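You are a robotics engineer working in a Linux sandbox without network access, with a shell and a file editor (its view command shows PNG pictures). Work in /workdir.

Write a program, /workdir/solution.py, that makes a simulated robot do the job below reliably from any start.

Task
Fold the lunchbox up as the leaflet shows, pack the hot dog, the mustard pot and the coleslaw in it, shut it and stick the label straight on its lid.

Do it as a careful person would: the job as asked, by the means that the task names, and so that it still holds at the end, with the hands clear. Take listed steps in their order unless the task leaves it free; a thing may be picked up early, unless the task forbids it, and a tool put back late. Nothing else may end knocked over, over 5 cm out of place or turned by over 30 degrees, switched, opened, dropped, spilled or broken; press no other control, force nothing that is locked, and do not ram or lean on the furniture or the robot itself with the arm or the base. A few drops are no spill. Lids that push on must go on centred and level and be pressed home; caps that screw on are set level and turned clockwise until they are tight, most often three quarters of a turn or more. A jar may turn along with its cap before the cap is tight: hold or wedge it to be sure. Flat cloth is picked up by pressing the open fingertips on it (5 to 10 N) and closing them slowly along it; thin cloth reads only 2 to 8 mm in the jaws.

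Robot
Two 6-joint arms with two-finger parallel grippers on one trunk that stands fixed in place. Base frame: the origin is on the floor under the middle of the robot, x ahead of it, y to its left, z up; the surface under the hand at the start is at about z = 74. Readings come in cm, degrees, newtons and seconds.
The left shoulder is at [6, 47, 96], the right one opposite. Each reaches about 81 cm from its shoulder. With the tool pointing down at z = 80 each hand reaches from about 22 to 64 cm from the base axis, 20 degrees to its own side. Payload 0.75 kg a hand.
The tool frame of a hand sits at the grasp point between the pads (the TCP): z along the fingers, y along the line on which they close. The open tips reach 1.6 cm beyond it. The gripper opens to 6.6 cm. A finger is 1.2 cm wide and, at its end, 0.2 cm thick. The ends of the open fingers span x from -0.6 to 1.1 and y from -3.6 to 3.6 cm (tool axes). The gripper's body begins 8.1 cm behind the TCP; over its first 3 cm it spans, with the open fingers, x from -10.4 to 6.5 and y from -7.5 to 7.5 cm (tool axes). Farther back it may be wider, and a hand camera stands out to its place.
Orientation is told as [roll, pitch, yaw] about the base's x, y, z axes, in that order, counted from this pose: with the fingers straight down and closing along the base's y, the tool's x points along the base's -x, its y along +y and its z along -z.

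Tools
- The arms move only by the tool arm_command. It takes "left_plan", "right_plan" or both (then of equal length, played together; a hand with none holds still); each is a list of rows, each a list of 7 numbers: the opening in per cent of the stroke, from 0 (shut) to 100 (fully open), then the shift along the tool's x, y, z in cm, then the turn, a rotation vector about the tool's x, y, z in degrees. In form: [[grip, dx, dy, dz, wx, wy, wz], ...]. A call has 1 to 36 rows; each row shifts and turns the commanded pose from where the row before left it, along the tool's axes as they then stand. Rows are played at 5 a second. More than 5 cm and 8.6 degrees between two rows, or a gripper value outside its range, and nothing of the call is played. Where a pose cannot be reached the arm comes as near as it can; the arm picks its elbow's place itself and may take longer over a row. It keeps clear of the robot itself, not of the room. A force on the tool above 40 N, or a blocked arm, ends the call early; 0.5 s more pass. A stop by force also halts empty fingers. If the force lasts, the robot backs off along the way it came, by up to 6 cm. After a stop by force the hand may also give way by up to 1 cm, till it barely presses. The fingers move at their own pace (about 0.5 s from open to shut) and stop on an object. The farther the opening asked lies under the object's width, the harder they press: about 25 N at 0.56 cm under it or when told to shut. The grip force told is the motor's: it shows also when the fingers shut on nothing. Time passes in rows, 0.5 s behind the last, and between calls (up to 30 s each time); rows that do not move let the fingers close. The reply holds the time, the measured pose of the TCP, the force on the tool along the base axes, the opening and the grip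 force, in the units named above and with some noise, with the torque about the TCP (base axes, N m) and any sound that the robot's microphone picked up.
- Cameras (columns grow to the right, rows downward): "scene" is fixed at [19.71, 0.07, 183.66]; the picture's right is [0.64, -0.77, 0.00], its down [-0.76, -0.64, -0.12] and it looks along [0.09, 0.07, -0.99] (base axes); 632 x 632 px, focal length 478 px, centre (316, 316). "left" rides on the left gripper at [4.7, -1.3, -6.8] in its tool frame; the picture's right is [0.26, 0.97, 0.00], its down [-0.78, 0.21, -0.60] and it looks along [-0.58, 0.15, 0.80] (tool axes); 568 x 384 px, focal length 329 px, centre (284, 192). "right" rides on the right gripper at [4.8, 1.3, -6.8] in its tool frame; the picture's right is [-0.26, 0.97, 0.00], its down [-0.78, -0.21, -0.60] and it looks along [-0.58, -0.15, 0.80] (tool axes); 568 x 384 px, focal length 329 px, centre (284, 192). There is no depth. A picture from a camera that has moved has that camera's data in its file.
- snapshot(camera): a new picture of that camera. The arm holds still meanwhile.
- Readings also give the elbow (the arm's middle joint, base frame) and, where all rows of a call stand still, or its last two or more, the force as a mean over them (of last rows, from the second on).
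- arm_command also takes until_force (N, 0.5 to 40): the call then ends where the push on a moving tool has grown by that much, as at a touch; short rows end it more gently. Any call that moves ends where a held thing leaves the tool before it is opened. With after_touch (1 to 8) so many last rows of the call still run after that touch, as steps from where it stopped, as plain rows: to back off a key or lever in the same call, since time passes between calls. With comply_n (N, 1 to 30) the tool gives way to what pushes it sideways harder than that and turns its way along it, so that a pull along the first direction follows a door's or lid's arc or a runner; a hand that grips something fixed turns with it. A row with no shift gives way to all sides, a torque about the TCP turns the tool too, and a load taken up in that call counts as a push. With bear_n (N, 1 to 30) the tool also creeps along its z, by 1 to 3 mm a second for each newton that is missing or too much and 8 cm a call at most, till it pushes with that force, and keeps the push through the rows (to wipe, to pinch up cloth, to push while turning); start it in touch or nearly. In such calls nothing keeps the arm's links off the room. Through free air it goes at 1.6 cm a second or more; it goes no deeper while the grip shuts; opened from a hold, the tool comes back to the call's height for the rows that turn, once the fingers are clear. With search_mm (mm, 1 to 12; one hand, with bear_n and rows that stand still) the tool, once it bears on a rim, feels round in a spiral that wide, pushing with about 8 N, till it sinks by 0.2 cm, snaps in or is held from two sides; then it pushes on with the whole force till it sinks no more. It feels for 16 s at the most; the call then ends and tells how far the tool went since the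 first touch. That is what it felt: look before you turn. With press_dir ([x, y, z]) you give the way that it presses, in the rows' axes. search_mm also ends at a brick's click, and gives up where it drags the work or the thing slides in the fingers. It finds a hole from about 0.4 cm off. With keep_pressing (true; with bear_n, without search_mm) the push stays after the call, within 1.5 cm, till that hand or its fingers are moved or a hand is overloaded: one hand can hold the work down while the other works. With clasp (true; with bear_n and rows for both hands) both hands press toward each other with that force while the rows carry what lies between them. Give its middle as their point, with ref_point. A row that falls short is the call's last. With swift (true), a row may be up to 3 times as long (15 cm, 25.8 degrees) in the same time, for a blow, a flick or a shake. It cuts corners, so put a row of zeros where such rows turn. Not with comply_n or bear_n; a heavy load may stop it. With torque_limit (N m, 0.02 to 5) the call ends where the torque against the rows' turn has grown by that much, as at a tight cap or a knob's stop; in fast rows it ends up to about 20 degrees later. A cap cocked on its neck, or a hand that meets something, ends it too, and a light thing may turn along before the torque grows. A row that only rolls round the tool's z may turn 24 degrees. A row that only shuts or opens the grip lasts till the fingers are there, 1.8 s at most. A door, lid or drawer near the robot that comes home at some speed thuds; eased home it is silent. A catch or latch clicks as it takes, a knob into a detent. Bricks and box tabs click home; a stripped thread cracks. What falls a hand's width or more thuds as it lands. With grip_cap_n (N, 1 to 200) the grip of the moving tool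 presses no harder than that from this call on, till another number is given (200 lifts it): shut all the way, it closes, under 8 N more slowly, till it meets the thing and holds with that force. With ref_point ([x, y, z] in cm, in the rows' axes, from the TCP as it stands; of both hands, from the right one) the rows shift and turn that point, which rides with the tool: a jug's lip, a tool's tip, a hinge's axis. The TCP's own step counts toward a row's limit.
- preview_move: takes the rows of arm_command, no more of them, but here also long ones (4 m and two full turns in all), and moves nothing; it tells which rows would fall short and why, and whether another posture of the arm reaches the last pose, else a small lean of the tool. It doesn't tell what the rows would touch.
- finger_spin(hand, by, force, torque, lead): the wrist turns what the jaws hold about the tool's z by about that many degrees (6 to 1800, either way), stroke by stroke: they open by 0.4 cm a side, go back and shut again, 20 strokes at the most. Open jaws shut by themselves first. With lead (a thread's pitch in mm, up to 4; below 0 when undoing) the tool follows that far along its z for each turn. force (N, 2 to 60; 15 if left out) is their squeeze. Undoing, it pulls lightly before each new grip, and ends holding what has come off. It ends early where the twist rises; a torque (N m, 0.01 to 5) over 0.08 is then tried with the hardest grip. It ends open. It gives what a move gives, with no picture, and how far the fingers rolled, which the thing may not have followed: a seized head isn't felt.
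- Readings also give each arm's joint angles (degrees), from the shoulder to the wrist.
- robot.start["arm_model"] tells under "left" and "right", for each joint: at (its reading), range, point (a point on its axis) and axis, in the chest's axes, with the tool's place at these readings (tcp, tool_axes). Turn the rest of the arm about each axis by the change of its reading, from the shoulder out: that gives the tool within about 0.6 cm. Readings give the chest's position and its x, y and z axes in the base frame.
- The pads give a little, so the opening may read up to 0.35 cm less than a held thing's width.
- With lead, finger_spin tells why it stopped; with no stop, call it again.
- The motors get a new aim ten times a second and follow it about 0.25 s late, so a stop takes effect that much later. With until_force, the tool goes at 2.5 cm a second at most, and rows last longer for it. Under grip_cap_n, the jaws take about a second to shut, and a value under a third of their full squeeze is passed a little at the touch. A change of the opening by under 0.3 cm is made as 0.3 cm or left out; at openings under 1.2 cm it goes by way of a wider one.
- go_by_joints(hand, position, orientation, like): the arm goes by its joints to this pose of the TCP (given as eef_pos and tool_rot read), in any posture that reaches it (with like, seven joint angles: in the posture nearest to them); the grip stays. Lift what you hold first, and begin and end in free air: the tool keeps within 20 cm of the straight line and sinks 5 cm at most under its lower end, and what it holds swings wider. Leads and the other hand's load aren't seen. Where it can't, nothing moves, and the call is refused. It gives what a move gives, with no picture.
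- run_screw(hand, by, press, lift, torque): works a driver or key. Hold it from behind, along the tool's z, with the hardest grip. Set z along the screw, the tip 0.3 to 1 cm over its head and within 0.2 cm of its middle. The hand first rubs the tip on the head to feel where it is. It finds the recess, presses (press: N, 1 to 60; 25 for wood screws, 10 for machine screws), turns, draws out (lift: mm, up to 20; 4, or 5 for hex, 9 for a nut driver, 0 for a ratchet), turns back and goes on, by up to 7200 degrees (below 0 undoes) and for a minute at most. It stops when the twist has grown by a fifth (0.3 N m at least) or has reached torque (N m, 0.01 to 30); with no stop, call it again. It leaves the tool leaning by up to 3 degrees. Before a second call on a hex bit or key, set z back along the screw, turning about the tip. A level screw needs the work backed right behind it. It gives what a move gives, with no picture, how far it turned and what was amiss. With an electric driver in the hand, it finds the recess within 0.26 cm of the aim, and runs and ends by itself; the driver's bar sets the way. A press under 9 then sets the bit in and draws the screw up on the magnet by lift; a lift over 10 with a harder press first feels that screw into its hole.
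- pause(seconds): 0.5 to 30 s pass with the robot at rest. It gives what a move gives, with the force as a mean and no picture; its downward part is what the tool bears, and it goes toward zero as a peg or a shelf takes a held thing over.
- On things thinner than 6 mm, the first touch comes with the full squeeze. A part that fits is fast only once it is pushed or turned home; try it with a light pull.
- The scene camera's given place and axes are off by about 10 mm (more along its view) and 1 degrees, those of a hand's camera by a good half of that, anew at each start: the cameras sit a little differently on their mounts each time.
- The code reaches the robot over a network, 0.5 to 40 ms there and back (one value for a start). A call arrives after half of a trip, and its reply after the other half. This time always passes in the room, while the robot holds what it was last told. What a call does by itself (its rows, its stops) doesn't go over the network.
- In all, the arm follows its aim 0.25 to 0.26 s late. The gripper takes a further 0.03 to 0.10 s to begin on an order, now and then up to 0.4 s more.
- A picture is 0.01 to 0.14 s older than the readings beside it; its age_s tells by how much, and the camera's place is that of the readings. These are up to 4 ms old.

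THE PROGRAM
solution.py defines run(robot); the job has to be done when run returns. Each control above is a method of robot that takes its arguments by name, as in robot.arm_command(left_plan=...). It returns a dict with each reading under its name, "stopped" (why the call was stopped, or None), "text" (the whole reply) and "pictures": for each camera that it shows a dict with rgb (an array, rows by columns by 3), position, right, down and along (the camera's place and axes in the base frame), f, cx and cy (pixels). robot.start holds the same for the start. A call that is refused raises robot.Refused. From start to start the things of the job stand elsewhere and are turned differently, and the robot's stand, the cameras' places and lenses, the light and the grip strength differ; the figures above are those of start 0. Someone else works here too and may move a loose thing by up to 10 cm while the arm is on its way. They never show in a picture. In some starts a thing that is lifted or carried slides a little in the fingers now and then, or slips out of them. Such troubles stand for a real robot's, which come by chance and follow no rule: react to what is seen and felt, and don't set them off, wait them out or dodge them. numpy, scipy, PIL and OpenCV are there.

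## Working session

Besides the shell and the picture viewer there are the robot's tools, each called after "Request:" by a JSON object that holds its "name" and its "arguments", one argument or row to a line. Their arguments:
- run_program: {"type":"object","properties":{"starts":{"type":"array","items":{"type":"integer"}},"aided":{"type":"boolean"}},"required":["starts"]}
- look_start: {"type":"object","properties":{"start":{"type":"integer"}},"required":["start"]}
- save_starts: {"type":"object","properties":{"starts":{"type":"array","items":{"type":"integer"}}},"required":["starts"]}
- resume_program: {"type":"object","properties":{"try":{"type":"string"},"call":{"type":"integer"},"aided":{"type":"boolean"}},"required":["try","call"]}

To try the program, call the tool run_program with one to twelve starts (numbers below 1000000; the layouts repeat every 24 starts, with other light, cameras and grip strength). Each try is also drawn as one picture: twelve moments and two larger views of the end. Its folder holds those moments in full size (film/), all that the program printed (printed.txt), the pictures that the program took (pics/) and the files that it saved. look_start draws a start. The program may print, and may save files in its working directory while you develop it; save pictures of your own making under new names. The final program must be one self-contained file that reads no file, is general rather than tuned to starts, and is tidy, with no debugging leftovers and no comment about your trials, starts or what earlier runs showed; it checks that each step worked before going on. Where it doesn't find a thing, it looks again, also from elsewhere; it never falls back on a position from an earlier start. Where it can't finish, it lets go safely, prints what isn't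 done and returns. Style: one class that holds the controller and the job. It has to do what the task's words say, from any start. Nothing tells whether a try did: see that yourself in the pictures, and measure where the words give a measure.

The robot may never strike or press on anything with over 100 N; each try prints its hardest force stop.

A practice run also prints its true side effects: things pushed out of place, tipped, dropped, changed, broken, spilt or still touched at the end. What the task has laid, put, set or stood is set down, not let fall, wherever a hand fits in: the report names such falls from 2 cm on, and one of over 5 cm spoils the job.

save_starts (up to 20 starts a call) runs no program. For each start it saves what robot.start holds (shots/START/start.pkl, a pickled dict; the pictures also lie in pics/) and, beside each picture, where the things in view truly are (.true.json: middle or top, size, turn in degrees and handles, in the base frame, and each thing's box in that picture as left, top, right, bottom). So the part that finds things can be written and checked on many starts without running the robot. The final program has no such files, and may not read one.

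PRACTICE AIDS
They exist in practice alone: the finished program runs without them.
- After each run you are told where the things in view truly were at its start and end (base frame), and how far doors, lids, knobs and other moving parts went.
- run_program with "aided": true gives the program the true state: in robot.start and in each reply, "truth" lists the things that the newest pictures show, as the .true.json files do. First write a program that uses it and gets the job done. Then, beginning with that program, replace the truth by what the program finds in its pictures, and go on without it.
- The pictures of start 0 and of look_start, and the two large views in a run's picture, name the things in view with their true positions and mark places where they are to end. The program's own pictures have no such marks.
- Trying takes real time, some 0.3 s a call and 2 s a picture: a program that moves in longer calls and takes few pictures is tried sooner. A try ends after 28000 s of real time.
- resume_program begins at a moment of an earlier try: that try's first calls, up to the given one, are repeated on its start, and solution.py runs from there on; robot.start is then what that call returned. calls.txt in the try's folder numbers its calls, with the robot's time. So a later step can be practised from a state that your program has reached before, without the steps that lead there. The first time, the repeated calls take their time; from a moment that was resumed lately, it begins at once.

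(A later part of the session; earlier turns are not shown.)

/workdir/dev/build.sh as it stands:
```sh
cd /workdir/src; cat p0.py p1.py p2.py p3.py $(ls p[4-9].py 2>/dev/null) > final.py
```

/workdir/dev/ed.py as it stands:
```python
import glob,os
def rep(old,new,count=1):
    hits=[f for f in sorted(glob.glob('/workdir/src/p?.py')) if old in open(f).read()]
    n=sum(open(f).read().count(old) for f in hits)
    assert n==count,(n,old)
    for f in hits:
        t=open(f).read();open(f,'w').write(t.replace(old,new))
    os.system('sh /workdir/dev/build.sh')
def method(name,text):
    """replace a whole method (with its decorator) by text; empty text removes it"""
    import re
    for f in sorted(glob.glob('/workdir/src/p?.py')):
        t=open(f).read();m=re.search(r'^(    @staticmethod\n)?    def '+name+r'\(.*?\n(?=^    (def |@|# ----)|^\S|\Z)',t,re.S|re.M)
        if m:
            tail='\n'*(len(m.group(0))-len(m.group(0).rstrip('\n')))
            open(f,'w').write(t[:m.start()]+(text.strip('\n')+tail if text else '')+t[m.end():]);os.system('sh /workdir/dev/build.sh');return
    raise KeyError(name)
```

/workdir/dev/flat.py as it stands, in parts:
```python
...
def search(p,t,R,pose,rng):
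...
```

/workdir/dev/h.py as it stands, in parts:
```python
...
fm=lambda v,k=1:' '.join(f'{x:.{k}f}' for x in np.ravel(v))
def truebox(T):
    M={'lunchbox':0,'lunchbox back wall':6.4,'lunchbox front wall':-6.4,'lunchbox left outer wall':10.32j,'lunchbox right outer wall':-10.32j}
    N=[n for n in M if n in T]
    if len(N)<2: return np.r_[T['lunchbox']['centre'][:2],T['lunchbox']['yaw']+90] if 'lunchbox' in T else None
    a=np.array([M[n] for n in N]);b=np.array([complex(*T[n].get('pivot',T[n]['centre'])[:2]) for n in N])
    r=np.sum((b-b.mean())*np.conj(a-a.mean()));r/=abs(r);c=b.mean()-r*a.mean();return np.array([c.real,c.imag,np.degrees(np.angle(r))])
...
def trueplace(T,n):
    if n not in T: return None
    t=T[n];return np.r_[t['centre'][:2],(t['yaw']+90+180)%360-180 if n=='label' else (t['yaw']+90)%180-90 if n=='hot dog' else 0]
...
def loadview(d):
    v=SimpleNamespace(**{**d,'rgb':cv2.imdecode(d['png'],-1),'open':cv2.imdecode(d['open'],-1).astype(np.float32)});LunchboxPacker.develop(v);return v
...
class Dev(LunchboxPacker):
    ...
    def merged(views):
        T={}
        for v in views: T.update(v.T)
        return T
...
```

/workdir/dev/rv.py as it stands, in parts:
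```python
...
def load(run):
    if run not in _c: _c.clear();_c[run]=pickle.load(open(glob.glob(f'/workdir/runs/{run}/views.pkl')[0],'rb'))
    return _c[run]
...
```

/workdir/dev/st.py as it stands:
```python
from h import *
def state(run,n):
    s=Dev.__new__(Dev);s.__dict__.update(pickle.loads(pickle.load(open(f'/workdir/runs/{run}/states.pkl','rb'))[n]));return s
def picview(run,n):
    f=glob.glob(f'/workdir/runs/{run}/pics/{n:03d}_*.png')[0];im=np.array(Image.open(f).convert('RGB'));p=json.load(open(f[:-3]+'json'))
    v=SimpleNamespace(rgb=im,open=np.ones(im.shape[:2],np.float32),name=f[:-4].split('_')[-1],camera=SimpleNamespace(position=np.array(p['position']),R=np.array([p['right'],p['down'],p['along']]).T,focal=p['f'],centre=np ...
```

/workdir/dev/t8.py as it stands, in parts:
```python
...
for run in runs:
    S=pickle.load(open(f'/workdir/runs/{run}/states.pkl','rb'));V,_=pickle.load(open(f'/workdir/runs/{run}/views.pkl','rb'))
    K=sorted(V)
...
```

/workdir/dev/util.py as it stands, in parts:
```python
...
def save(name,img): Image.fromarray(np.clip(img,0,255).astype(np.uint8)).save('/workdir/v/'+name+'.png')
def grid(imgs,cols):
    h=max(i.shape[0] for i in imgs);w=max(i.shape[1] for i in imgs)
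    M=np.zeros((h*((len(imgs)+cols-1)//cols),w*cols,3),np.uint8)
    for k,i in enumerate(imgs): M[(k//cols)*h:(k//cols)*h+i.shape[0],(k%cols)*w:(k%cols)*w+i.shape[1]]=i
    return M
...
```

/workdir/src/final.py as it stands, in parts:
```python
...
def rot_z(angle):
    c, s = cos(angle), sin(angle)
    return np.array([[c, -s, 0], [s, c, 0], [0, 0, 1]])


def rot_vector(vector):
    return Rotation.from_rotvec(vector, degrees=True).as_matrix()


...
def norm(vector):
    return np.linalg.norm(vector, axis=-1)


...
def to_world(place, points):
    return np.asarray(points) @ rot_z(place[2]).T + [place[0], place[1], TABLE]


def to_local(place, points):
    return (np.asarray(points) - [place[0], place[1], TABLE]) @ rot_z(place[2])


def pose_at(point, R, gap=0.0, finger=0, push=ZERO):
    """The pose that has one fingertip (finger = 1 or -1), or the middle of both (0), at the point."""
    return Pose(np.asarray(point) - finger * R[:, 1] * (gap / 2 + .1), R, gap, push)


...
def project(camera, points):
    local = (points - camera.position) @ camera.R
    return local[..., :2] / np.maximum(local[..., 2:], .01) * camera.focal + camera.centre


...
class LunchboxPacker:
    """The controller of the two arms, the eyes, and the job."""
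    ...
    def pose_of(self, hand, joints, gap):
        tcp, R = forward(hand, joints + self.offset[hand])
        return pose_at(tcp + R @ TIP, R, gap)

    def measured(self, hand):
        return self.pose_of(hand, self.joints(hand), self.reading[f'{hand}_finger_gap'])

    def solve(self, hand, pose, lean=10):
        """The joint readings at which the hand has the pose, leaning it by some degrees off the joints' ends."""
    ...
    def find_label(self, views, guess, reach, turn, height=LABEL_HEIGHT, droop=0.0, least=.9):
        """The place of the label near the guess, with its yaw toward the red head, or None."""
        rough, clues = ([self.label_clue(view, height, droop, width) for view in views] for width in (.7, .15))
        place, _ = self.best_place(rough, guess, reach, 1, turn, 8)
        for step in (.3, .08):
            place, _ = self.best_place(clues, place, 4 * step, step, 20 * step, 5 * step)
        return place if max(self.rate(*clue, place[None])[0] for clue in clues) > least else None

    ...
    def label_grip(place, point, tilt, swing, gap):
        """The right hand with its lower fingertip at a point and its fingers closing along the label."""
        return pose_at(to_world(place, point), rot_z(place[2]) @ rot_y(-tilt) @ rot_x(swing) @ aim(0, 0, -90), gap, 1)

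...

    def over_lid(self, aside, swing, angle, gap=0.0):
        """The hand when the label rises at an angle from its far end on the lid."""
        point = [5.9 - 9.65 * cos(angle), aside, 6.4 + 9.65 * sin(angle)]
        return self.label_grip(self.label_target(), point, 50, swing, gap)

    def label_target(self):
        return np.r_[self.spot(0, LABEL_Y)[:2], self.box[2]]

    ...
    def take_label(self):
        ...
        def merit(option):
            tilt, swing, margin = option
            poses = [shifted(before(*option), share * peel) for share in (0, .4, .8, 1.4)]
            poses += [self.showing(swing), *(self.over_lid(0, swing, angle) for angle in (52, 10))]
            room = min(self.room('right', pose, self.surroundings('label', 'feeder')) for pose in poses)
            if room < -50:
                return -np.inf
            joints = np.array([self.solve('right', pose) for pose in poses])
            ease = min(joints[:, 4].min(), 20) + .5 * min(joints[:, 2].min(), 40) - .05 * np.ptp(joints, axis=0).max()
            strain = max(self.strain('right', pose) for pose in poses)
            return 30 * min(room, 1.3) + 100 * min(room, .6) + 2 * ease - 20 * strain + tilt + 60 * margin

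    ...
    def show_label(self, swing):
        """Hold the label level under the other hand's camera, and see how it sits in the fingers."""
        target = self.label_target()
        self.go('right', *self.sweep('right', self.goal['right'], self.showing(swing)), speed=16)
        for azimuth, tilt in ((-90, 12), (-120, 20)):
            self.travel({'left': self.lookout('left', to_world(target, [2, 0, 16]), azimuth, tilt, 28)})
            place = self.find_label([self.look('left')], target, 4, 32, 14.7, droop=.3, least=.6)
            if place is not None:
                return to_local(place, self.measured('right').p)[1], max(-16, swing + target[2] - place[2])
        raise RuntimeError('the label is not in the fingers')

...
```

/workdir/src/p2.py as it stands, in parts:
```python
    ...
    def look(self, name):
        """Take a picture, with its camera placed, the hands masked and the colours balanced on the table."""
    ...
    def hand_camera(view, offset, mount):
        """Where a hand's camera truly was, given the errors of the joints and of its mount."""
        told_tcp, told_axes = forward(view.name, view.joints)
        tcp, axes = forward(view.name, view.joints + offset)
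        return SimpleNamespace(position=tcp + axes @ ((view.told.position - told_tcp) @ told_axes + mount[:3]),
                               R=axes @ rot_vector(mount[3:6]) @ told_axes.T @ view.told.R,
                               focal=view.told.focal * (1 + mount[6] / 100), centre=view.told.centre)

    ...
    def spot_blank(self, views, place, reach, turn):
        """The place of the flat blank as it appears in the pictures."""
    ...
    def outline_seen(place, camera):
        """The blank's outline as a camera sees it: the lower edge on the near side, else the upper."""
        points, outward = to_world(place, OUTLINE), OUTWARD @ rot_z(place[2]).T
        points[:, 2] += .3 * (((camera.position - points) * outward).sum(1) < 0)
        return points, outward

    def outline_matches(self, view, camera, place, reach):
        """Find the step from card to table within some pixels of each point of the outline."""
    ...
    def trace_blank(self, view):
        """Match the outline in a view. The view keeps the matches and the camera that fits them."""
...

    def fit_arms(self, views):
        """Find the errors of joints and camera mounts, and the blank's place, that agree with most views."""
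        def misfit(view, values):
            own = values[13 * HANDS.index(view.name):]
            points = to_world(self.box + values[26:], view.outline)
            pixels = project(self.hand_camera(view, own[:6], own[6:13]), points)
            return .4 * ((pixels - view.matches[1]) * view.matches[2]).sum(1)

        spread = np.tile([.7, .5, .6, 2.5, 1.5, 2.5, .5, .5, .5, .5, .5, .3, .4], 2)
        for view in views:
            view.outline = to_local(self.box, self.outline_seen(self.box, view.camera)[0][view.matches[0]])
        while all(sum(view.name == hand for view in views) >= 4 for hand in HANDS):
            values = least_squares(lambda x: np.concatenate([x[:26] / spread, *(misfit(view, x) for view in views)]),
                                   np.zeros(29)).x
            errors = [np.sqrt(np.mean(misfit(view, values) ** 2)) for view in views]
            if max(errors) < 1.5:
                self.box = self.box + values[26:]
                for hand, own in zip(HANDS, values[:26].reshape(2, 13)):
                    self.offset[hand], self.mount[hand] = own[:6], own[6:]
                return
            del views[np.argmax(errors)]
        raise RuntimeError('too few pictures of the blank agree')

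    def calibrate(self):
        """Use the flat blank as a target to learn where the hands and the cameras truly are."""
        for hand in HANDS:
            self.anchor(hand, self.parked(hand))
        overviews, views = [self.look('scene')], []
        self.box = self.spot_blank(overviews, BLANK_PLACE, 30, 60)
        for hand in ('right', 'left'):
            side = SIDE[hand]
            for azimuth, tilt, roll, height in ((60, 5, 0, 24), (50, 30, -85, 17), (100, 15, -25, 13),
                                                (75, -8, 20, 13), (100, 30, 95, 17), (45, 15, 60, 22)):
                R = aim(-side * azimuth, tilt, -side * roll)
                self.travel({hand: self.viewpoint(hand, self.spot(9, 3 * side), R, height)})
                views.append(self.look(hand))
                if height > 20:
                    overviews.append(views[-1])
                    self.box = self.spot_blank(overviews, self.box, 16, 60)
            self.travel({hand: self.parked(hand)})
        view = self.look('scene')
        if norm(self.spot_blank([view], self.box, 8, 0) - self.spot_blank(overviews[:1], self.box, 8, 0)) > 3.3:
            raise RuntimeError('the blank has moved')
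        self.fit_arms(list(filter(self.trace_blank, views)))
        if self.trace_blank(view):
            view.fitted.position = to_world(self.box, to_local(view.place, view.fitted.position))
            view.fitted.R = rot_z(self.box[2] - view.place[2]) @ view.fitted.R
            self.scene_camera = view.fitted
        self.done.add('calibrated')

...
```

```bash
cd /workdir; grep -n -B14 -A14 "While trying" runs/147_start106/out.txt | cut -c1-190; grep -n "def fold_back" -A32 src/final.py
```

```text
105-* fit[118] q0.37 true(30.1 6.1 2.1) err(-0.0 0.0 0.4) 
106-## [118] 136s raise the back wall
107-  [119] 139.0 fold_back:1302>take_wing:1288>lift_wing:1271>pin:1074>travel:601 R(19.9 -5.0 1.9) e(-1 0 1) F(-14 -13 4) g0.00
108-  [120] 140.6 fold_back:1302>take_wing:1288>lift_wing:1271>pin:1075 R(20.1 -4.9 0.3) e(1 1 -0) F(-6 -6 22) g0.00
109-  [121] 143.4 fold_back:1302>take_wing:1288>lift_wing:1274>pry:1249>travel:601 L(20.1 11.9 3.8) e(1 -1 1) F(-12 6 2) g6.56
110-  [122] 144.5 fold_back:1302>take_wing:1288>lift_wing:1274>pry:1250 L(20.0 12.0 0.8) e(-0 1 6) F(-2 1 18) g6.60
111-  [123] 147.2 fold_back:1302>take_wing:1288>lift_wing:1274>pry:1254 L(20.0 10.2 5.1) e(0 -6 5) F(-1 2 -5) g3.81
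112-  [124] 148.2 fold_back:1302>take_wing:1288>lift_wing:1275 L(20.1 12.9 5.0) e(1 -1 -0) F(13 -7 -3) g6.60
113-  [125] 149.5 fold_back:1302>take_wing:1288>lift_wing:1276 L(13.0 13.0 6.2) e(-0 -0 1) F(10 -6 -4) g6.60
114-* fit[127] q0.32 true(30.2 6.2 2.6) err(-0.1 0.2 0.2) lW=5
115-  [128] 151.0 fold_back:1302>take_wing:1288>lift_wing:1274>pry:1249>travel:601 L(20.1 12.0 3.9) e(1 -0 2) F(-11 7 1) g6.60
116-  [129] 152.2 fold_back:1302>take_wing:1288>lift_wing:1274>pry:1250 L(19.9 12.1 0.8) e(-1 1 6) F(-0 -1 17) g6.60
117-  [130] 152.9 fold_back:1302>take_wing:1288>lift_wing:1274>pry:1254 L(20.0 12.6 0.7) e(0 20 -37) F(-3 1 4) g4.22
118-   !! stopped in row 1 (left hand): the force on the tool passed its limit at 40 N (the readings are from after the stop); the commanded pose is now the measured one
119:While trying to raise the back wall: stopped in row 1 (left hand): the force on the tool passed its limit at 40 N (the readings are from after the stop); the commanded pose is now the me
120-## [130] 153s take stock
121-  [131] 156.7 <genexpr>:1913>take_stock:1896>let_go:1892>travel:601 L(1.7 37.5 24.4) e(-1 -1 4) F(8 -2 2) g6.60
122-  [133] 162.4 <genexpr>:1913>take_stock:1896>let_go:1892>travel:601 R(-2.6 -50.2 24.2) e(-1 1 2) F(9 2 0) g6.60
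123-  [135] 166.5 <genexpr>:1913>take_stock:1899>survey:960>travel:598 L(-5.3 12.6 26.2) e(2 -1 2) F(-5 5 -2) g6.60 R(-5.5 -12.6 26.1) e(1 1 1) F(-6 -8 -2) g6.60
124-* fit[138] q0.37 true(30.2 6.1 2.2) err(-0.1 0.1 0.1) F=0 lFE=0 lBE=0 lO=0 lT=0 lI=-0 rFE=0 rO=0 rT=0 rI=0 B=0
125-## [138] 166s raise the back wall
126-  [139] 174.0 fold_back:1302>take_wing:1288>lift_wing:1271>pin:1074>travel:601 R(20.2 -4.9 1.8) e(2 1 0) F(-14 -13 4) g0.00
127-  [140] 175.6 fold_back:1302>take_wing:1288>lift_wing:1271>pin:1075 R(20.2 -4.8 0.3) e(2 2 -0) F(5 4 22) g0.00
128-  [141] 178.5 fold_back:1302>take_wing:1288>lift_wing:1274>pry:1249>travel:601 L(20.0 11.9 3.7) e(0 -0 0) F(-10 6 2) g6.60
129-  [142] 179.6 fold_back:1302>take_wing:1288>lift_wing:1274>pry:1250 L(19.9 12.1 0.8) e(-1 2 6) F(-6 3 18) g6.60
130-  [143] 182.3 fold_back:1302>take_wing:1288>lift_wing:1274>pry:1254 L(20.2 10.7 4.4) e(2 2 1) F(-2 6 -5) g3.88
131-  [144] 183.2 fold_back:1302>take_wing:1288>lift_wing:1275 L(20.1 12.6 4.9) e(1 -1 0) F(13 -8 -3) g6.60
132-  [145] 184.6 fold_back:1302>take_wing:1288>lift_wing:1276 L(12.8 12.6 5.8) e(-2 -1 -1) F(10 -7 -4) g6.60
133-* fit[147] q0.29 true(30.2 6.1 1.5) err(-0.0 0.2 0.5) lW=20
1300:    def fold_back(self):
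1301-        """Stand the back wall up and set its crease, and break the front wall's crease."""
1302-        needs_setting, needs_breaking = self.angles['back'] < 68, self.angles['front'] < 12
1303-        back = self.take_wing()
1304-        self.unsure.update({'back': (-1, 120), 'left wing': (-30, 60), 'right wing': (-45, 30)})
1305-        pin, place = self.on_side(), np.array([41, max(7, self.feeder_edge() + 28), -3])
1306-        self.go('right', raised(self.goal['right'], 0), raised(self.goal['right'], 1.5), raised(pin, 1.5), pin,
1307-                pressed(pin, 15))
1308-        self.go('left', *(self.at_wing(angle, np.interp(angle, [0, 50, 90], [40, 15, 0]))
1309-                          for angle in np.linspace(back, 90, 10)[1:]), *map(self.at_wing, (75, 60, 50)))
1310-        way = np.linspace(self.box, place, 6)
1311-        self.move({'left': [self.at_wing(50, place=step) for step in way],
1312-                   'right': [pressed(self.on_side(step), 10) for step in way]}, speed=6)
1313-        self.box = place
1314-        self.angles.update({'back': 50, 'left wing': 3})
1315-        self.glance('right')
1316-        if needs_setting:
1317-            self.set_back_crease()
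1318-        else:
1319-            self.go('left', *(self.at_wing(angle, -3) for angle in (60, 70, 80, 90)))
1320-            self.go('right', *(raised(self.goal['right'], z) for z in (0, 7)), self.inward('right', -3, 19, 12, 45, -10))
1321-        self.angles.update({'back': 88, 'left wing': 0})
1322-        self.grip('right', STROKE)
1323-        self.glance('right')
1324-        if needs_breaking:
1325-            self.break_front_crease(place)
1326-        self.go('left', shifted(self.at_wing(90), gap=5), shifted(self.at_wing(90, depth=9), gap=5), speed=8)
1327-        for hand in HANDS:
1328-            self.expect(f'{hand} back ear', -20, -60, 20)
1329-        self.survey()
1330-
1331-    def set_back_crease(self):
1332-        """Card keeps about six tenths of a fold, so lay the wall far over and hold it there."""
```

```bash
cd /workdir/dev; cat > t9.py <<'EOF'
from st import *
from util import save
import sys
run=sys.argv[1]
V,_=pickle.load(open(f'/workdir/runs/{run}/views.pkl','rb'));K=sorted(V)
s=state(run,0);W=[loadview(V[k]) for k in K[:14]];tb=truebox(Dev.merged(W))
s.box=s.spot_blank([W[k] for k in(0,1,6,7,12)],tb,16,60)
views=list(filter(s.trace_blank,W[1:13]));ok=list(views);s.fit_arms(views);ims=[]
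for v in W[1:13]:
    im=v.rgb.copy();t='no'
    if hasattr(v,'matches'):
        for u in v.matches[1]: cv2.circle(im,tuple(np.rint(u).astype(int).tolist()),2,(0,0,255),-1)
    if any(v is w for w in ok): t='%d %.2f'%(len(v.outline),np.sqrt(np.mean((.4*((project(s.hand_camera(v,s.offset[v.name],s.mount[v.name]),to_world(s.box,v.outline))-v.matches[1])*v.matches[2]).sum(1))**2)))
    im=np.ascontiguousarray(im[::-1,::-1]);cv2.putText(im,t,(4,30),0,1.1,(0,220,0),2);ims.append(im)
save('a',cv2.resize(grid(ims,4),None,fx=.55,fy=.55,interpolation=cv2.INTER_AREA));print({h:fm(s.offset[h]) for h in HANDS},{h:fm(s.mount[h]) for h in HANDS})
EOF
python3 t9.py 147_start106; python3 - <<'EOF'
from st import *
from util import save
ims=[]
for r in(98,104,103):
    V,_=pickle.load(open(f'/workdir/runs/147_start{r}/views.pkl','rb'));v=loadview(V[sorted(V)[0]]);ims+=[cv2.resize(v.rgb,(400,400))];ims.append(cv2.resize(np.dstack([(v.card*v.bench*127+128).astype(np.uint8)]*3),(400,400)))
save('b',grid(ims[::2]+ims[1::2],3))
EOF
```

```text
{'left': '0.4 -0.4 0.8 -0.6 2.4 -0.3', 'right': '1.4 0.1 0.2 -2.4 1.4 -4.1'} {'left': '0.4 -0.4 1.0 -0.4 -0.7 0.0 -0.1', 'right': '-0.6 -0.4 -0.3 0.1 0.6 -0.1 0.0'}
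```

View /workdir/v/a.png

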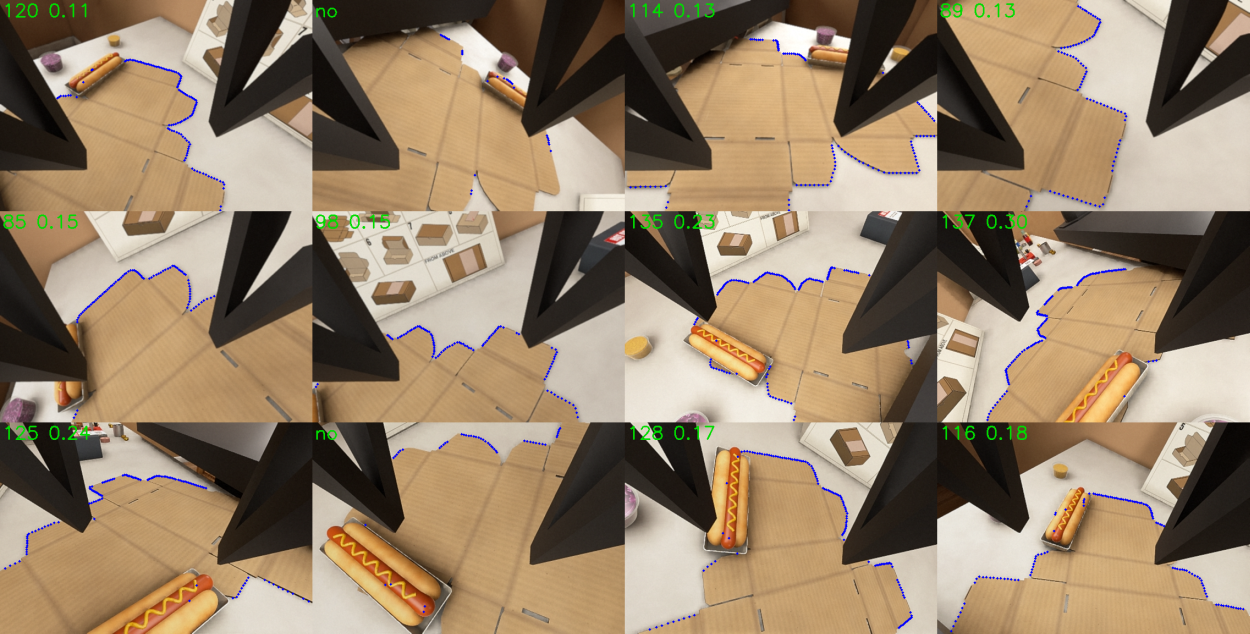

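View /workdir/v/b.png

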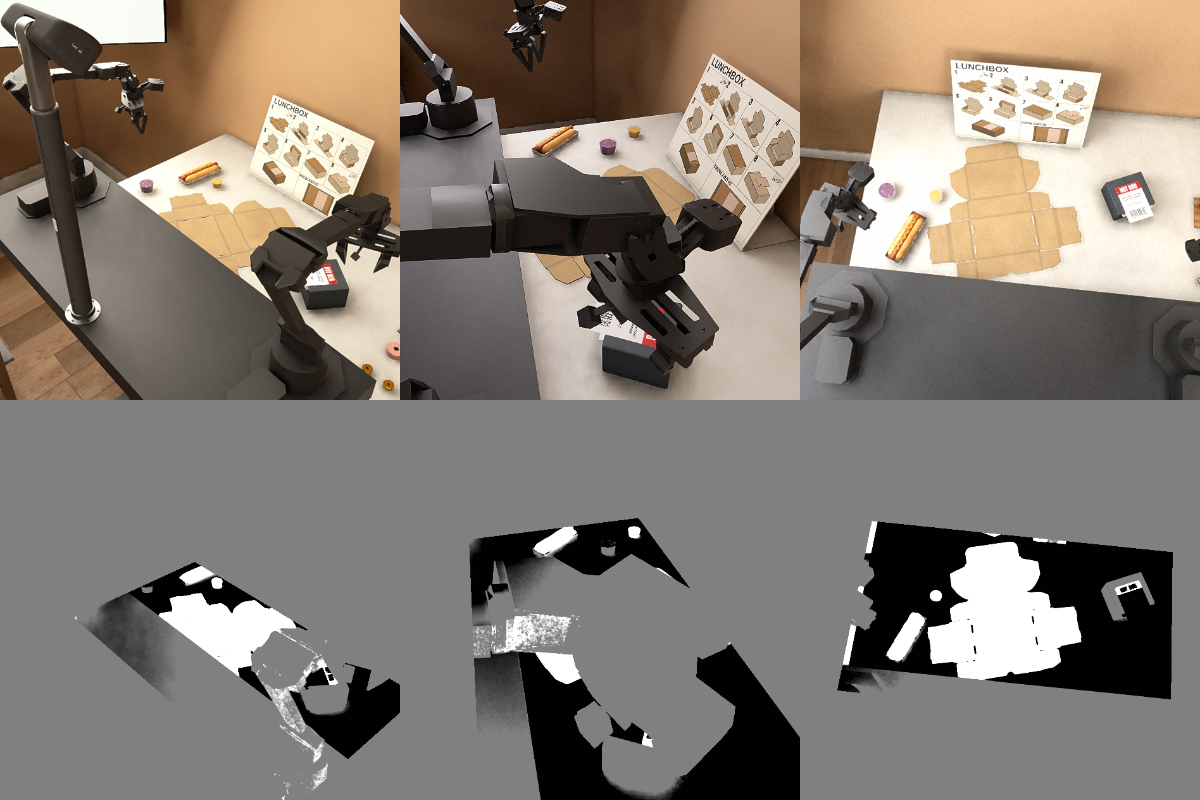

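```bash
cd /workdir/dev; python3 - <<'EOF'
from ed import *
method('trace_blank','''    def trace_blank(self, view, place):
        """Match the outline in a view. The view keeps the matches and the camera that fits them."""
        def camera(change):
            turn = rot_vector(change[3:])
            return SimpleNamespace(position=middle + turn @ (view.camera.position - middle) + change[:3],
                                   R=turn @ view.camera.R, focal=view.camera.focal, centre=view.camera.centre)

        def misfit(change):
            return np.r_[((project(camera(change), points) - pixels) * normals).sum(1), .18 * noise * change]

        middle, change = to_world(place, ZERO), np.zeros(6)
        scale = self.scale(view, middle)
        for span, noise in ((round(1.8 * scale), .4 * scale), (round(scale), .2 * scale), (5, 1), (3, .5)):
            index, pixels, normals = self.outline_matches(view, camera(change), place, span)
            if len(index) < 30:
                return False
            points = self.outline_seen(place, view.camera)[0][index]
            fit = least_squares(misfit, change, loss='cauchy', f_scale=noise)
            change = fit.x
        good = abs(fit.fun[:-6]) < 1
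        view.matches, view.fitted = (to_local(place, points[good]), pixels[good], normals[good]), camera(change)
        return good.sum() >= 50 and good.mean() > .65
''')
method('fit_arms','''    def fit_arms(self, views):
        """Find the errors of joints and camera mounts, and the blank's place, that agree with most views."""
        def misfit(view, values):
            own, (points, pixels, normals) = values[13 * HANDS.index(view.name):], view.matches
            seen = project(self.hand_camera(view, own[:6], own[6:13]), to_world(self.box + values[26:], points))
            return .4 * ((seen - pixels) * normals).sum(1)

        spread = np.tile([.7, .5, .6, 2.5, 1.5, 2.5, .5, .5, .5, .5, .5, .3, .4], 2)
        while all(sum(view.name == hand for view in views) >= 4 for hand in HANDS):
            values = least_squares(lambda x: np.concatenate([x[:26] / spread, *(misfit(view, x) for view in views)]),
                                   np.zeros(29)).x
            errors = [np.sqrt(np.mean(misfit(view, values) ** 2)) for view in views]
            if max(errors) < .8:
                self.box = self.box + values[26:]
                for hand, own in zip(HANDS, values[:26].reshape(2, 13)):
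                    self.offset[hand], self.mount[hand] = own[:6], own[6:]
                return
            del views[np.argmax(errors)]
        raise RuntimeError('too few pictures of the blank agree')
''')
rep('''        view = self.look('scene')
        if norm(self.spot_blank([view], self.box, 8, 0) - self.spot_blank(overviews[:1], self.box, 8, 0)) > 3.3:
            raise RuntimeError('the blank has moved')
        self.fit_arms(list(filter(self.trace_blank, views)))
        if self.trace_blank(view):
            view.fitted.position = to_world(self.box, to_local(view.place, view.fitted.position))
            view.fitted.R = rot_z(self.box[2] - view.place[2]) @ view.fitted.R
            self.scene_camera = view.fitted
''','''        scene = self.look('scene')
        before, place = (self.spot_blank([view], self.box, 8, 0) for view in (overviews[0], scene))
        if norm(place[:2] - before[:2]) > 2.5 and self.trace_blank(scene, place):
            raise RuntimeError('the blank has moved')
        self.fit_arms([view for view in views if self.trace_blank(view, self.spot_blank([view], self.box, 4, 6))])
        for view in views:
            view.camera = self.hand_camera(view, self.offset[view.name], self.mount[view.name])
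        self.fit_arms([view for view in views if self.trace_blank(view, self.box)])
        if self.trace_blank(scene, place):
            scene.fitted.position = to_world(self.box, to_local(place, scene.fitted.position))
            scene.fitted.R = rot_z(self.box[2] - place[2]) @ scene.fitted.R
            self.scene_camera = scene.fitted
''')
EOF
cat > t8.py <<'EOF'
from st import *
import sys,final,re
runs=[os.path.basename(os.path.dirname(f)) for p in sys.argv[1:] for f in sorted(glob.glob(f'/workdir/runs/{p}*/views.pkl'))]
for run in runs:
    S=pickle.load(open(f'/workdir/runs/{run}/states.pkl','rb'));V,_=pickle.load(open(f'/workdir/runs/{run}/views.pkl','rb'))
    K=sorted(V)
    if len(K)<14 or K[0]>4 or 0 not in S: continue
    s=state(run,0);t=time.time();W=[loadview(V[k]) for k in K[:16]]
    if W[13].name!='scene': W=W[:1]+W[3:]
    if W[13].name!='scene': continue
    tb=truebox(Dev.merged(W))
    ov=[W[0]];s.box=s.spot_blank(ov,BLANK_PLACE,30,60);o=f'{run} '
    for k in(1,6,7,12):
        ov.append(W[k]);s.box=s.spot_blank(ov,s.box,16,60)
    o+=fm(s.box-tb,0);place=s.spot_blank([W[13]],s.box,8,0)
    def err(views): return max(np.sqrt(np.mean((.4*((project(s.hand_camera(v,s.offset[v.name],s.mount[v.name]),to_world(s.box,v.matches[0]))-v.matches[1])*v.matches[2]).sum(1))**2)) for v in views)
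    try:
        views=[v for v in W[1:13] if s.trace_blank(v,s.spot_blank([v],s.box,4,6))];n=len(views);s.fit_arms(views);o+=f' | {n} {len(views)} {err(views):.2f}'
        for v in W[1:13]: v.camera=s.hand_camera(v,s.offset[v.name],s.mount[v.name])
        views=[v for v in W[1:13] if s.trace_blank(v,s.box)];n=len(views);s.fit_arms(views);o+=f' | {n} {len(views)} {err(views):.2f}'
    except RuntimeError as e: print(o,e);continue
    old=state(run,[k for k in sorted(S) if k>K[13]-1][0]);P=pose_at([50,18,74.3],aim(-90,20));dz=(s.pose_of('left',old.solve('left',P),0).p-P.p)[2]
    m=re.search(r'lift_wing:\d+>pry:\d+ L\(\S+ \S+ (\S+)\)',open(f'/workdir/runs/{run}/out.txt').read())
    print(o,'err',fm(s.box-tb),'sc',int(s.trace_blank(W[13],place)),'mz',fm([s.mount[h][2] for h in HANDS]),'touch',m and m.group(1),f'{dz:+.2f}')
EOF
python3 t8.py 147_ 13 12 11
```

```text
147_start103 2 -1 5 | 12 12 0.63 | 12 12 0.62 err -0.2 -0.0 0.2 sc 1 mz 0.6 0.3 touch 0.4 +0.01
147_start104 1 -0 4 | 12 12 0.20 | 12 12 0.20 err -0.2 0.0 0.3 sc 1 mz -1.4 -1.1 touch 0.3 -0.00
147_start105 2 1 -1 | 12 12 0.41 | 12 12 0.41 err -0.6 -0.4 -0.5 sc 1 mz -0.7 0.2 touch 0.4 +0.07
147_start106 2 2 -2 | 10 9 0.17 | 12 12 0.27 err -1.1 -0.0 0.5 sc 1 mz 1.1 -0.4 touch 0.8 -0.45
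147_start108 -1 -1 -2 | 12 12 0.26 | 12 12 0.26 err -0.3 0.0 0.3 sc 1 mz 0.7 -0.4 touch 0.4 -0.00
147_start111 0 1 0 | 12 12 0.49 | 12 12 0.49 err -0.7 -0.3 -0.3 sc 1 mz 0.3 -1.9 touch 0.3 +0.00
147_start113 0 -0 1 | 12 12 0.24 | 12 12 0.23 err -0.2 -0.1 0.1 sc 1 mz -0.4 0.6 touch 0.4 -0.00
147_start115 1 2 -2 | 11 11 0.41 | 12 12 0.46 err -1.0 -0.2 -0.4 sc 1 mz 0.3 -0.4 touch 0.2 +0.21
147_start90 0 2 -2 | 12 12 0.24 | 12 12 0.24 err 0.4 -0.3 -0.7 sc 1 mz -0.5 -0.1 touch 0.3 +0.00
147_start96 2 1 -1 | 12 12 0.22 | 12 12 0.22 err 0.1 0.1 -0.0 sc 1 mz -0.1 -0.5 touch 0.3 -0.00
147_start98 2 1 -2 | 12 12 0.65 | 12 12 0.65 err -0.2 -0.0 -0.0 sc 1 mz -0.3 0.1 touch 0.4 -0.03Traceback (most recent call last):
  File "/workdir/dev/t8.py", line 10, in <module>
    if W[13].name!='scene': continue
       ~^^^^
IndexError: list index out of range
```

```bash
cd /workdir/dev; sed -i "s/    if W\[13\].name!='scene': continue/    if len(W)<14 or W[13].name!='scene': continue/" t8.py; timeout 550 python3 t8.py 13 12 11 10 2>&1 | sed 's/_start/:/' | cut -c1-120
```

```text
133:24 1 0 1 | 12 12 0.23 | 12 12 0.23 err 0.1 0.1 0.1 sc 1 mz 0.0 -0.6 touch 0.4 +0.00
133:27 -0 1 -4 | 11 11 0.24 | 12 12 0.25 err -0.2 -0.2 -0.4 sc 1 mz 0.4 0.3 touch 0.4 +0.01
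133:33 0 1 -1 | 12 12 0.22 | 12 12 0.22 err -0.2 -0.4 -0.7 sc 1 mz -0.2 -0.1 touch 0.5 -0.01
133:36 -1 -0 -0 | 12 12 0.25 | 12 12 0.25 err -0.2 0.0 0.3 sc 1 mz 0.1 0.2 touch 0.4 -0.00
133:39 -0 -1 6 | 12 12 0.32 | 12 12 0.33 err -0.5 -0.3 -0.0 sc 1 mz 0.5 -1.3 touch 0.4 +0.00
133:50 2 1 -2 | 12 12 0.31 | 12 12 0.30 err 0.3 0.3 -0.1 sc 0 mz 0.4 0.4 touch 0.3 -0.00
133:58 1 -2 -1 | 11 11 0.24 | 11 11 0.24 err -0.9 0.0 0.4 sc 1 mz -0.2 -0.5 touch 0.4 -0.04
133:67 2 1 -1 | 11 11 0.39 | 12 12 0.39 err -1.1 -0.2 -0.2 sc 1 mz 0.4 0.2 touch 0.3 +0.22
122:1 2 -0 2 | 12 12 0.30 | 12 12 0.31 err -0.5 0.5 0.3 sc 1 mz 0.2 -0.9 touch 0.3 -0.00
122:11 1 1 -2 | 12 12 0.22 | 12 12 0.22 err -0.5 -0.1 0.6 sc 1 mz -0.3 0.4 touch 0.2 +0.00
122:13 0 2 -1 | 12 12 0.61 | 12 12 0.61 err 0.1 -0.2 0.2 sc 1 mz -0.2 -1.2 touch 0.3 +0.16
122:14 1 -0 -1 | 12 12 0.22 | 12 12 0.22 err -0.1 0.3 -0.2 sc 1 mz 0.2 0.0 touch 0.3 -0.00
122:17 1 -2 -1 | 12 12 0.24 | 12 12 0.24 err -0.2 -0.2 0.2 sc 1 mz 0.8 0.4 touch 0.4 -0.01
122:20 1 1 -2 | 12 12 0.19 | 12 12 0.19 err 0.2 -0.2 -0.4 sc 1 mz -0.5 1.0 touch 0.3 -0.00
122:22 1 1 2 | 12 12 0.40 | 12 12 0.39 err 0.1 -0.1 -0.5 sc 1 mz 0.7 0.2 touch 0.4 -0.00
122:4 1 1 0 | 11 11 0.26 | 12 12 0.30 err -0.1 -0.3 -0.2 sc 1 mz -0.3 -0.8 touch 0.3 +0.12
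124:43 1 -1 1 | 11 10 0.36 | 12 12 0.37 err -1.1 0.1 -0.2 sc 1 mz 1.1 0.2 touch 0.2 +0.09
129:26 1 0 -1 | 12 12 0.65 | 12 12 0.65 err 0.1 0.2 -0.7 sc 1 mz -0.5 1.0 touch 0.2 +0.00
129:29 1 -1 4 | 12 12 0.28 | 12 12 0.28 err -0.1 0.3 0.1 sc 1 mz 0.0 -0.0 touch 0.2 -0.00
129:30 1 -0 -1 | 12 11 0.75 | 12 11 0.76 err -0.5 0.0 0.0 sc 1 mz 0.3 -0.1 touch 0.5 -0.01
129:31 1 -2 4 | 12 12 0.52 | 12 12 0.52 err -0.4 0.2 0.2 sc 1 mz 0.8 0.0 touch 0.3 -0.00
129:32 1 1 3 | 12 12 0.22 | 12 12 0.22 err -0.2 0.0 0.2 sc 1 mz 0.1 -0.4 touch 0.3 +0.00
129:34 1 -1 1 | 11 11 0.20 | 12 12 0.21 err -0.8 -0.0 0.6 sc 1 mz 0.4 -0.2 touch 0.4 +0.00
129:45 0 -0 -2 | 12 12 0.20 | 12 12 0.20 err 0.1 0.1 0.1 sc 1 mz 1.1 -0.2 touch 0.2 -0.00
129:47 -1 -1 1 | 12 12 0.28 | 12 12 0.27 err -0.1 0.0 0.2 sc 1 mz 0.1 0.9 touch 0.5 +0.00
112:0 2 0 -1 | 12 12 0.47 | 12 12 0.47 err -0.0 0.0 0.2 sc 1 mz 0.4 0.2 touch 0.4 +0.00
112:12 -1 -1 -2 | 12 12 0.29 | 12 12 0.30 err -0.3 -0.0 0.2 sc 1 mz 0.7 0.8 touch 0.3 +0.01
112:15 0 1 0 | 11 11 0.33 | 12 12 0.31 err -0.5 -0.3 -0.3 sc 1 mz 0.5 -0.1 touch 0.5 -0.06
112:20 1 1 -2 | 12 12 0.20 | 12 12 0.20 err 0.1 -0.2 -0.3 sc 1 mz -0.4 1.0 touch 0.3 +0.00
112:3 1 1 -7 | 12 12 0.24 | 12 12 0.24 err -0.2 -0.1 -0.4 sc 1 mz -0.3 -0.6 touch 0.4 -0.01
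112:9 1 1 -1 | 12 12 0.67 | 12 12 0.67 err -0.7 -0.6 -0.3 sc 1 mz 0.5 -0.0 touch 0.6 -0.00
109:10 1 -0 -1 | 12 12 0.31 | 12 12 0.32 err -0.9 -0.0 0.6 sc 1 mz 0.5 -0.6 touch 0.4 +0.03
109:2 1 1 -2 | 12 11 0.65 | 12 11 0.64 err 0.0 0.2 -0.2 sc 1 mz 1.4 -1.2 touch 0.4 +0.05
109:5 1 -1 1 | 12 12 0.28 | 12 12 0.28 err -0.1 0.3 -0.0 sc 1 mz -0.1 -0.4 touch 0.2 -0.00
109:6 1 0 0 | 12 12 0.44 | 12 12 0.44 err -0.4 -0.0 -0.3 sc 1 mz 1.2 0.7 touch 0.4 -0.00
109:7 0 -1 3 | 12 12 0.26 | 12 12 0.26 err -0.1 0.1 0.0 sc 1 mz 0.8 -0.0 touch 0.3 -0.01
109:8 1 -0 4 | 12 12 0.67 | 12 12 0.67 err -0.3 -0.2 0.4 sc 1 mz -0.1 -0.5 touch 0.4 +0.00
```

```bash
cd /workdir/dev; grep -n "def find_label" -A32 ../src/final.py; cat > t10.py <<'EOF'
from st import *
import sys,final,re
runs=[os.path.basename(os.path.dirname(f)) for p in sys.argv[1:] for f in sorted(glob.glob(f'/workdir/runs/{p}*/views.pkl'))]
for run in runs:
    V,F=pickle.load(open(f'/workdir/runs/{run}/views.pkl','rb'));L=[f for f in F if f['kind']=='label'];sh=[f for f in L if 'droop' in f['k']]
    if not sh or L[-1]['what']!='press the label on': continue
    f=sh[-1];S=pickle.load(open(f'/workdir/runs/{run}/states.pkl','rb'));s=state(run,max(S));v=loadview(V[f['views'][0]]);p=LunchboxPacker.find_label(s,[v],*f['a'],**f['k']);H=v.hands['right'];t=trueplace(v.T,'label')+f['shift']*[1,1,0]
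    T={};[T.update(V[n]['T']) for n in L[-1]['views']];b=truebox(T);e=to_local(b,T['label']['centre']);lid=to_local(b,T['lunchbox lid']['centre'])
    T0={};[T0.update(V[n]['T']) for n in L[-2]['views']];e0=to_local(truebox(T0),T0['label']['centre'])
    print(run,'grip x seen %.1f true %.1f'%(to_local(p,H.p)[0],to_local(t,H.p)[0]),'z',fm(np.array(v.T['label']['foot_top_z'])-74),'box err %.1f'%(f['box']-b-f['shift'])[0],'laid',fm(e0[0]-lid[0]),'end',fm((e-lid)[:2]+[0,2]),fm(trueplace(T,'label')[2]-b[2]))
EOF
python3 t10.py 147_ 133 129 | sed 's/_start/:/'
```

```text
1039:    def find_label(self, views, guess, reach, turn, height=LABEL_HEIGHT, droop=0.0, least=.9):
1040-        """The place of the label near the guess, with its yaw toward the red head, or None."""
1041-        rough, clues = ([self.label_clue(view, height, droop, width) for view in views] for width in (.7, .15))
1042-        place, _ = self.best_place(rough, guess, reach, 1, turn, 8)
1043-        for step in (.3, .08):
1044-            place, _ = self.best_place(clues, place, 4 * step, step, 20 * step, 5 * step)
1045-        return place if max(self.rate(*clue, place[None])[0] for clue in clues) > least else None
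1046-
1047-    def seek_label(self):
1048-        for target in ((36, -30), (30, -20), (48, -30), (36, -44)):
1049-            self.travel({'right': self.lookout('right', np.array([*target, TABLE]), 20, 15, 29)})
1050-            place = self.find_label([self.look('right')], np.array([*target, 0.0]), 22, 72)
1051-            if place is not None:
1052-                self.label = place
1053-                return
1054-        raise RuntimeError('the label is not to be seen')
1055-
1056-    # ---- Poses at the box
1057-
1058-    def spot(self, x, y, z=0.0):
1059-        return to_world(self.box, [x, y, z])
1060-
1061-    def toward(self, x, y, z=0.0):
1062-        return rot_z(self.box[2]) @ [x, y, z]
1063-
1064-    def facing(self, azimuth, tilt, roll=0):
1065-        return aim(self.box[2] + azimuth, tilt, roll)
1066-
1067-    def inward(self, hand, x, y, z, tilt=0, turn=0, roll=90, lean=0, gap=0.0, place=None):
1068-        """A hand that points at the box from its own side; y counts outward to that side."""
1069-        place, side = self.box if place is None else place, SIDE[hand]
1070-        R = rot_z(place[2]) @ rot_y(lean) @ aim(-side * (90 + turn), tilt, -side * roll)
1071-        return pose_at(to_world(place, [x, side * y, z]), R, gap)
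147:103 grip x seen -3.2 true -3.3 z 13.7 16.4 box err 0.1 laid -0.5 end -0.4 0.4 0.8
147:104 grip x seen -3.5 true -3.6 z 13.2 15.8 box err 0.1 laid -0.3 end -0.3 0.1 -0.2
147:105 grip x seen -3.3 true -3.8 z 13.8 16.4 box err -0.2 laid -0.5 end -0.4 0.4 0.9
147:106 grip x seen -4.2 true -4.0 z 13.5 16.2 box err 0.2 laid 0.3 end 0.3 -0.0 0.9
147:108 grip x seen -3.6 true -3.7 z 13.4 16.1 box err 0.1 laid 0.0 end 0.0 0.1 0.0
147:111 grip x seen -2.5 true -2.6 z 13.5 16.2 box err 0.0 laid -1.2 end -1.1 0.1 0.3
147:113 grip x seen -4.2 true -4.2 z 13.7 16.3 box err 0.1 laid -0.1 end 0.0 -0.1 0.9
147:115 grip x seen -3.8 true -4.1 z 13.4 16.0 box err 0.1 laid 0.1 end 0.2 0.3 1.3
147:90 grip x seen -3.6 true -3.7 z 13.2 16.0 box err -0.1 laid -0.3 end -0.2 -0.0 -1.3
147:96 grip x seen -4.2 true -4.2 z 13.4 16.0 box err 0.1 laid 0.7 end 0.7 0.0 -0.1
147:98 grip x seen -3.3 true -3.5 z 13.6 16.3 box err 0.0 laid -0.3 end -0.3 0.4 0.5
133:24 grip x seen -3.3 true -3.4 z 13.5 16.1 box err -0.0 laid -0.3 end -0.3 0.3 0.3
133:27 grip x seen -4.3 true -4.5 z 13.6 16.2 box err 0.2 laid 0.8 end 0.8 0.4 0.8
133:33 grip x seen -3.4 true -3.9 z 13.6 16.3 box err -0.2 laid -0.2 end -0.2 -0.1 -0.1
133:36 grip x seen -3.4 true -3.4 z 13.3 15.9 box err 0.1 laid 0.0 end 0.1 0.0 0.5
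133:39 grip x seen -3.6 true -3.7 z 13.4 16.0 box err 0.1 laid 0.1 end 0.3 -0.0 1.6
133:50 grip x seen -3.7 true -3.6 z 13.6 16.3 box err 0.2 laid 0.0 end 0.0 -0.3 1.3
133:58 grip x seen -4.3 true -4.3 z 13.4 16.0 box err 0.3 laid 0.7 end 0.8 0.1 0.5
133:67 grip x seen -3.3 true -3.5 z 13.6 16.3 box err 0.2 laid -0.0 end -0.0 0.5 -0.5
129:29 grip x seen -3.7 true -3.6 z 13.6 16.2 box err 0.1 laid -0.1 end -0.1 0.2 0.3
129:30 grip x seen -3.2 true -3.5 z 13.6 16.2 box err -0.1 laid -0.4 end -0.4 0.3 0.2
129:31 grip x seen -3.5 true -3.6 z 13.8 16.5 box err 0.1 laid -0.5 end -0.3 0.3 0.9
129:32 grip x seen -3.7 true -3.7 z 13.4 16.1 box err 0.1 laid -0.1 end -0.1 0.1 -0.2
129:45 grip x seen -3.6 true -3.6 z 13.7 16.4 box err 0.0 laid -0.2 end -0.2 0.2 1.1
129:47 grip x seen -3.5 true -3.8 z 13.4 16.1 box err 0.1 laid 0.0 end 0.1 0.0 -0.1
```

```bash
cd /workdir/dev; python3 - <<'EOF'
from ed import *
method('over_lid','''    def over_lid(self, length, aside, swing, angle, gap=0.0):
        """The hand when so much label rises at an angle from its far end on the lid."""
        point = [5.9 - length * cos(angle), aside, 6.4 + length * sin(angle)]
        return self.label_grip(self.label_target(), point, 50, swing, gap)
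''')
rep('self.over_lid(0, swing, angle)','self.over_lid(9.65, 0, swing, angle)')
rep('''                return to_local(place, self.measured('right').p)[1], max(-16, swing + target[2] - place[2])
''','''                along, aside, _ = to_local(place, self.measured('right').p)
                return np.clip(6.6 - .85 * along, 8.3, 10.3), aside - .15, max(-16, swing + target[2] - place[2])
''')
EOF
cat ../src/p3.py | sed -n 1,135p | head -112
```

```text
    def expect(self, name, angle, low, high):
        """Note where a hinge should come to rest, and in what range the next survey is to seek it."""
        self.angles[name], self.unsure[name] = angle, (low, high)

    def doubt(self, *names, by=25):
        for name in names:
            self.unsure.setdefault(name, (self.angles[name] - by, self.angles[name] + by))

    def loose_hinges(self):
        """The hinges that can have been moved unawares, each with its whole range."""
        if 'laid out' not in self.done or 'shut' in self.done:
            return {}
        hinges = {} if 'left side' in self.done else {'front': (-1, 120), 'back': (-1, 120)}
        hinges.update(lid=(-45, 95), flap=(-45, 120))
        for hand in HANDS:
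            hinges[f'{hand} wing'] = (-45, 120)
            if self.angles[f'{hand} outer'] < 75:
                hinges.update({f'{hand} {wall} ear': (-60, 120) for wall in ('front', 'back')})
                hinges.update({f'{hand} {part}': (-1, 100) for part in ('outer', 'top', 'inner')})
        return hinges

    def recognise(self, views, hinges, reach, least=.25):
        """Take over the place and the angles that fit the views best, if they fit well enough."""
        before = self.box, self.angles
        if self.fit_box(views, hinges, reach, max(16, 4 * reach)) > least:
            return True
        self.box, self.angles = before
        return False

    def glance(self, hand, hinges=None):
        """Update the box's place from where the hand happens to be."""
        if not self.recognise([self.look(hand), self.look('scene')], hinges or {}, 3, .08):
            raise RuntimeError('the box is not where it should be')

    def survey(self, *hands, target=(3, 0, 5)):
        """Look at the box with these hands, or all that are free, and update its place and angles."""
        hands, views = hands or [hand for hand in HANDS if not self.holds(hand)], []
        if self.angles['back'] > 30 and 'left side' not in self.done:
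            self.doubt('back')
        for azimuth, tilt, height, reach in ((55, 36, 26, 5), (80, 25, 29, 14)):
            self.travel({hand: self.lookout(hand, self.spot(*target), self.box[2] - azimuth * SIDE[hand], tilt, height)
                         for hand in hands})
            views += [self.look(name) for name in (*hands, 'scene')]
            if self.recognise(views[-1 - len(hands):], self.unsure, reach):
                break
        else:
            if not self.recognise(views, {**self.unsure, **self.loose_hinges()}, 5, .2):
                raise RuntimeError('the box does not look as it should')
        self.unsure = {}
        return views

    # ---- Seeing the food and the label

    @staticmethod
    def tint(view, name, shade=0.0):
        """From 0 to 1, how much each pixel has the colour that marks a thing."""
        red, green, blue = np.moveaxis(view.colours, 2, 0) / (3 * view.light)
        sausage = ramp(red - np.maximum(green, blue), .16, .25) * ramp(view.light, .15, .25)
        if name == 'coleslaw':
            return ramp(np.minimum(red, blue) - green, .01, .04) * ramp(view.light, .15, .25)
        if name == 'mustard pot':
            yellow = green - blue + .034 * shade
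            return ramp(yellow + green - red, .025, .055) * ramp(yellow, .08, .11) * ramp(view.light, .4, .55)
        return sausage if name == 'hot dog' else ramp(view.light, .55, .75) * ramp(view.warm, .1, .06)

    def food_clue(self, view, name, near, width):
        """The sausage, with its streak of mustard filled in, or a pot's top against its surroundings."""
        length, _, height = FOOD[name]
        scale = self.scale(view, near)
        found = self.tint(view, name, shade=ramp(scale, 15, 27))
        if name == 'hot dog':
            found, doubt = -grow(-grow(found, .45 * scale), .45 * scale), .9
            points = lattice(np.arange(-9, 9.1, .25), np.arange(-1.6, 1.7, .4), (height - .7,))
            beyond = np.hypot(np.maximum(abs(points[:, 0]) - 7.25, 0), points[:, 1]) - .6
        else:
            found, doubt = found * (1 - grow(ramp(blur(self.tint(view, 'hot dog'), .3 * scale), .2, .4), scale)), .2
            points = lattice(*[np.arange(-3.6, 3.7, .4)] * 2, (height - .3,))
            beyond = norm(points[:, :2]) - (length / 2 - .4)
        points, inside = points[beyond < 1.1] + (near[2] - TABLE) * UP, beyond[beyond < 1.1] < 0
        layers = np.array([blur(layer * view.open, width * scale) for layer in (found, found - doubt * (1 - found))])
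        return view, layers, (points, 1 * inside, contrast(inside, ~inside))

    def find_food(self, views, name, guess, reach, turn=90, foot=0.0):
        """The place of a piece of food near the guess, or None."""
        turn, near = turn * (name == 'hot dog'), to_world(guess, foot * UP)
        place, _ = self.best_place([self.food_clue(view, name, near, .5) for view in views], guess, reach, 1, turn, 9)
        clues = [self.food_clue(view, name, near, .12) for view in views]
        for step in (.3, .08):
            place, _ = self.best_place(clues, place, 4 * step, step, min(turn, 25 * step), 6 * step)
        return place if max(self.rate(*clue, place[None])[0] for clue in clues) > .25 else None

    def seek_food(self, *names):
        """Find food anywhere on the table, looking from more places until all of it is seen."""
        for target in ((37, 41), (26, 38), (52, 36), (32, 16), (50, 14), (38, -6)):
            if target[1] < 30 and not self.holds('right'):
                self.travel({'right': self.parked('right')})
            self.travel({'left': self.lookout('left', np.array([*target, TABLE]), -20, 15, 27)})
            views = [self.look('left')]
            found = {name: self.find_food(views, name, np.array([*target, 0.0]), 24) for name in names}
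            self.food.update({name: place for name, place in found.items() if place is not None})
            names = [name for name, place in found.items() if place is None]
            if not names:
                return
        raise RuntimeError(f'the {names[0]} is not to be seen')

    def label_clue(self, view, height, droop, width):
        """The label's red head and white body against what it lies on."""
        spacing = max(.38, 1.5 * width)
        points = lattice(*(spacing * (np.arange(-size // spacing, size // spacing + 1) + .5) for size in (6.6, 4.8)),
                         (height,))
        points[:, 2] -= droop * points[:, 0]
        inside = (abs(points[:, :2]) < [5.7, 3.8]).all(1)
```

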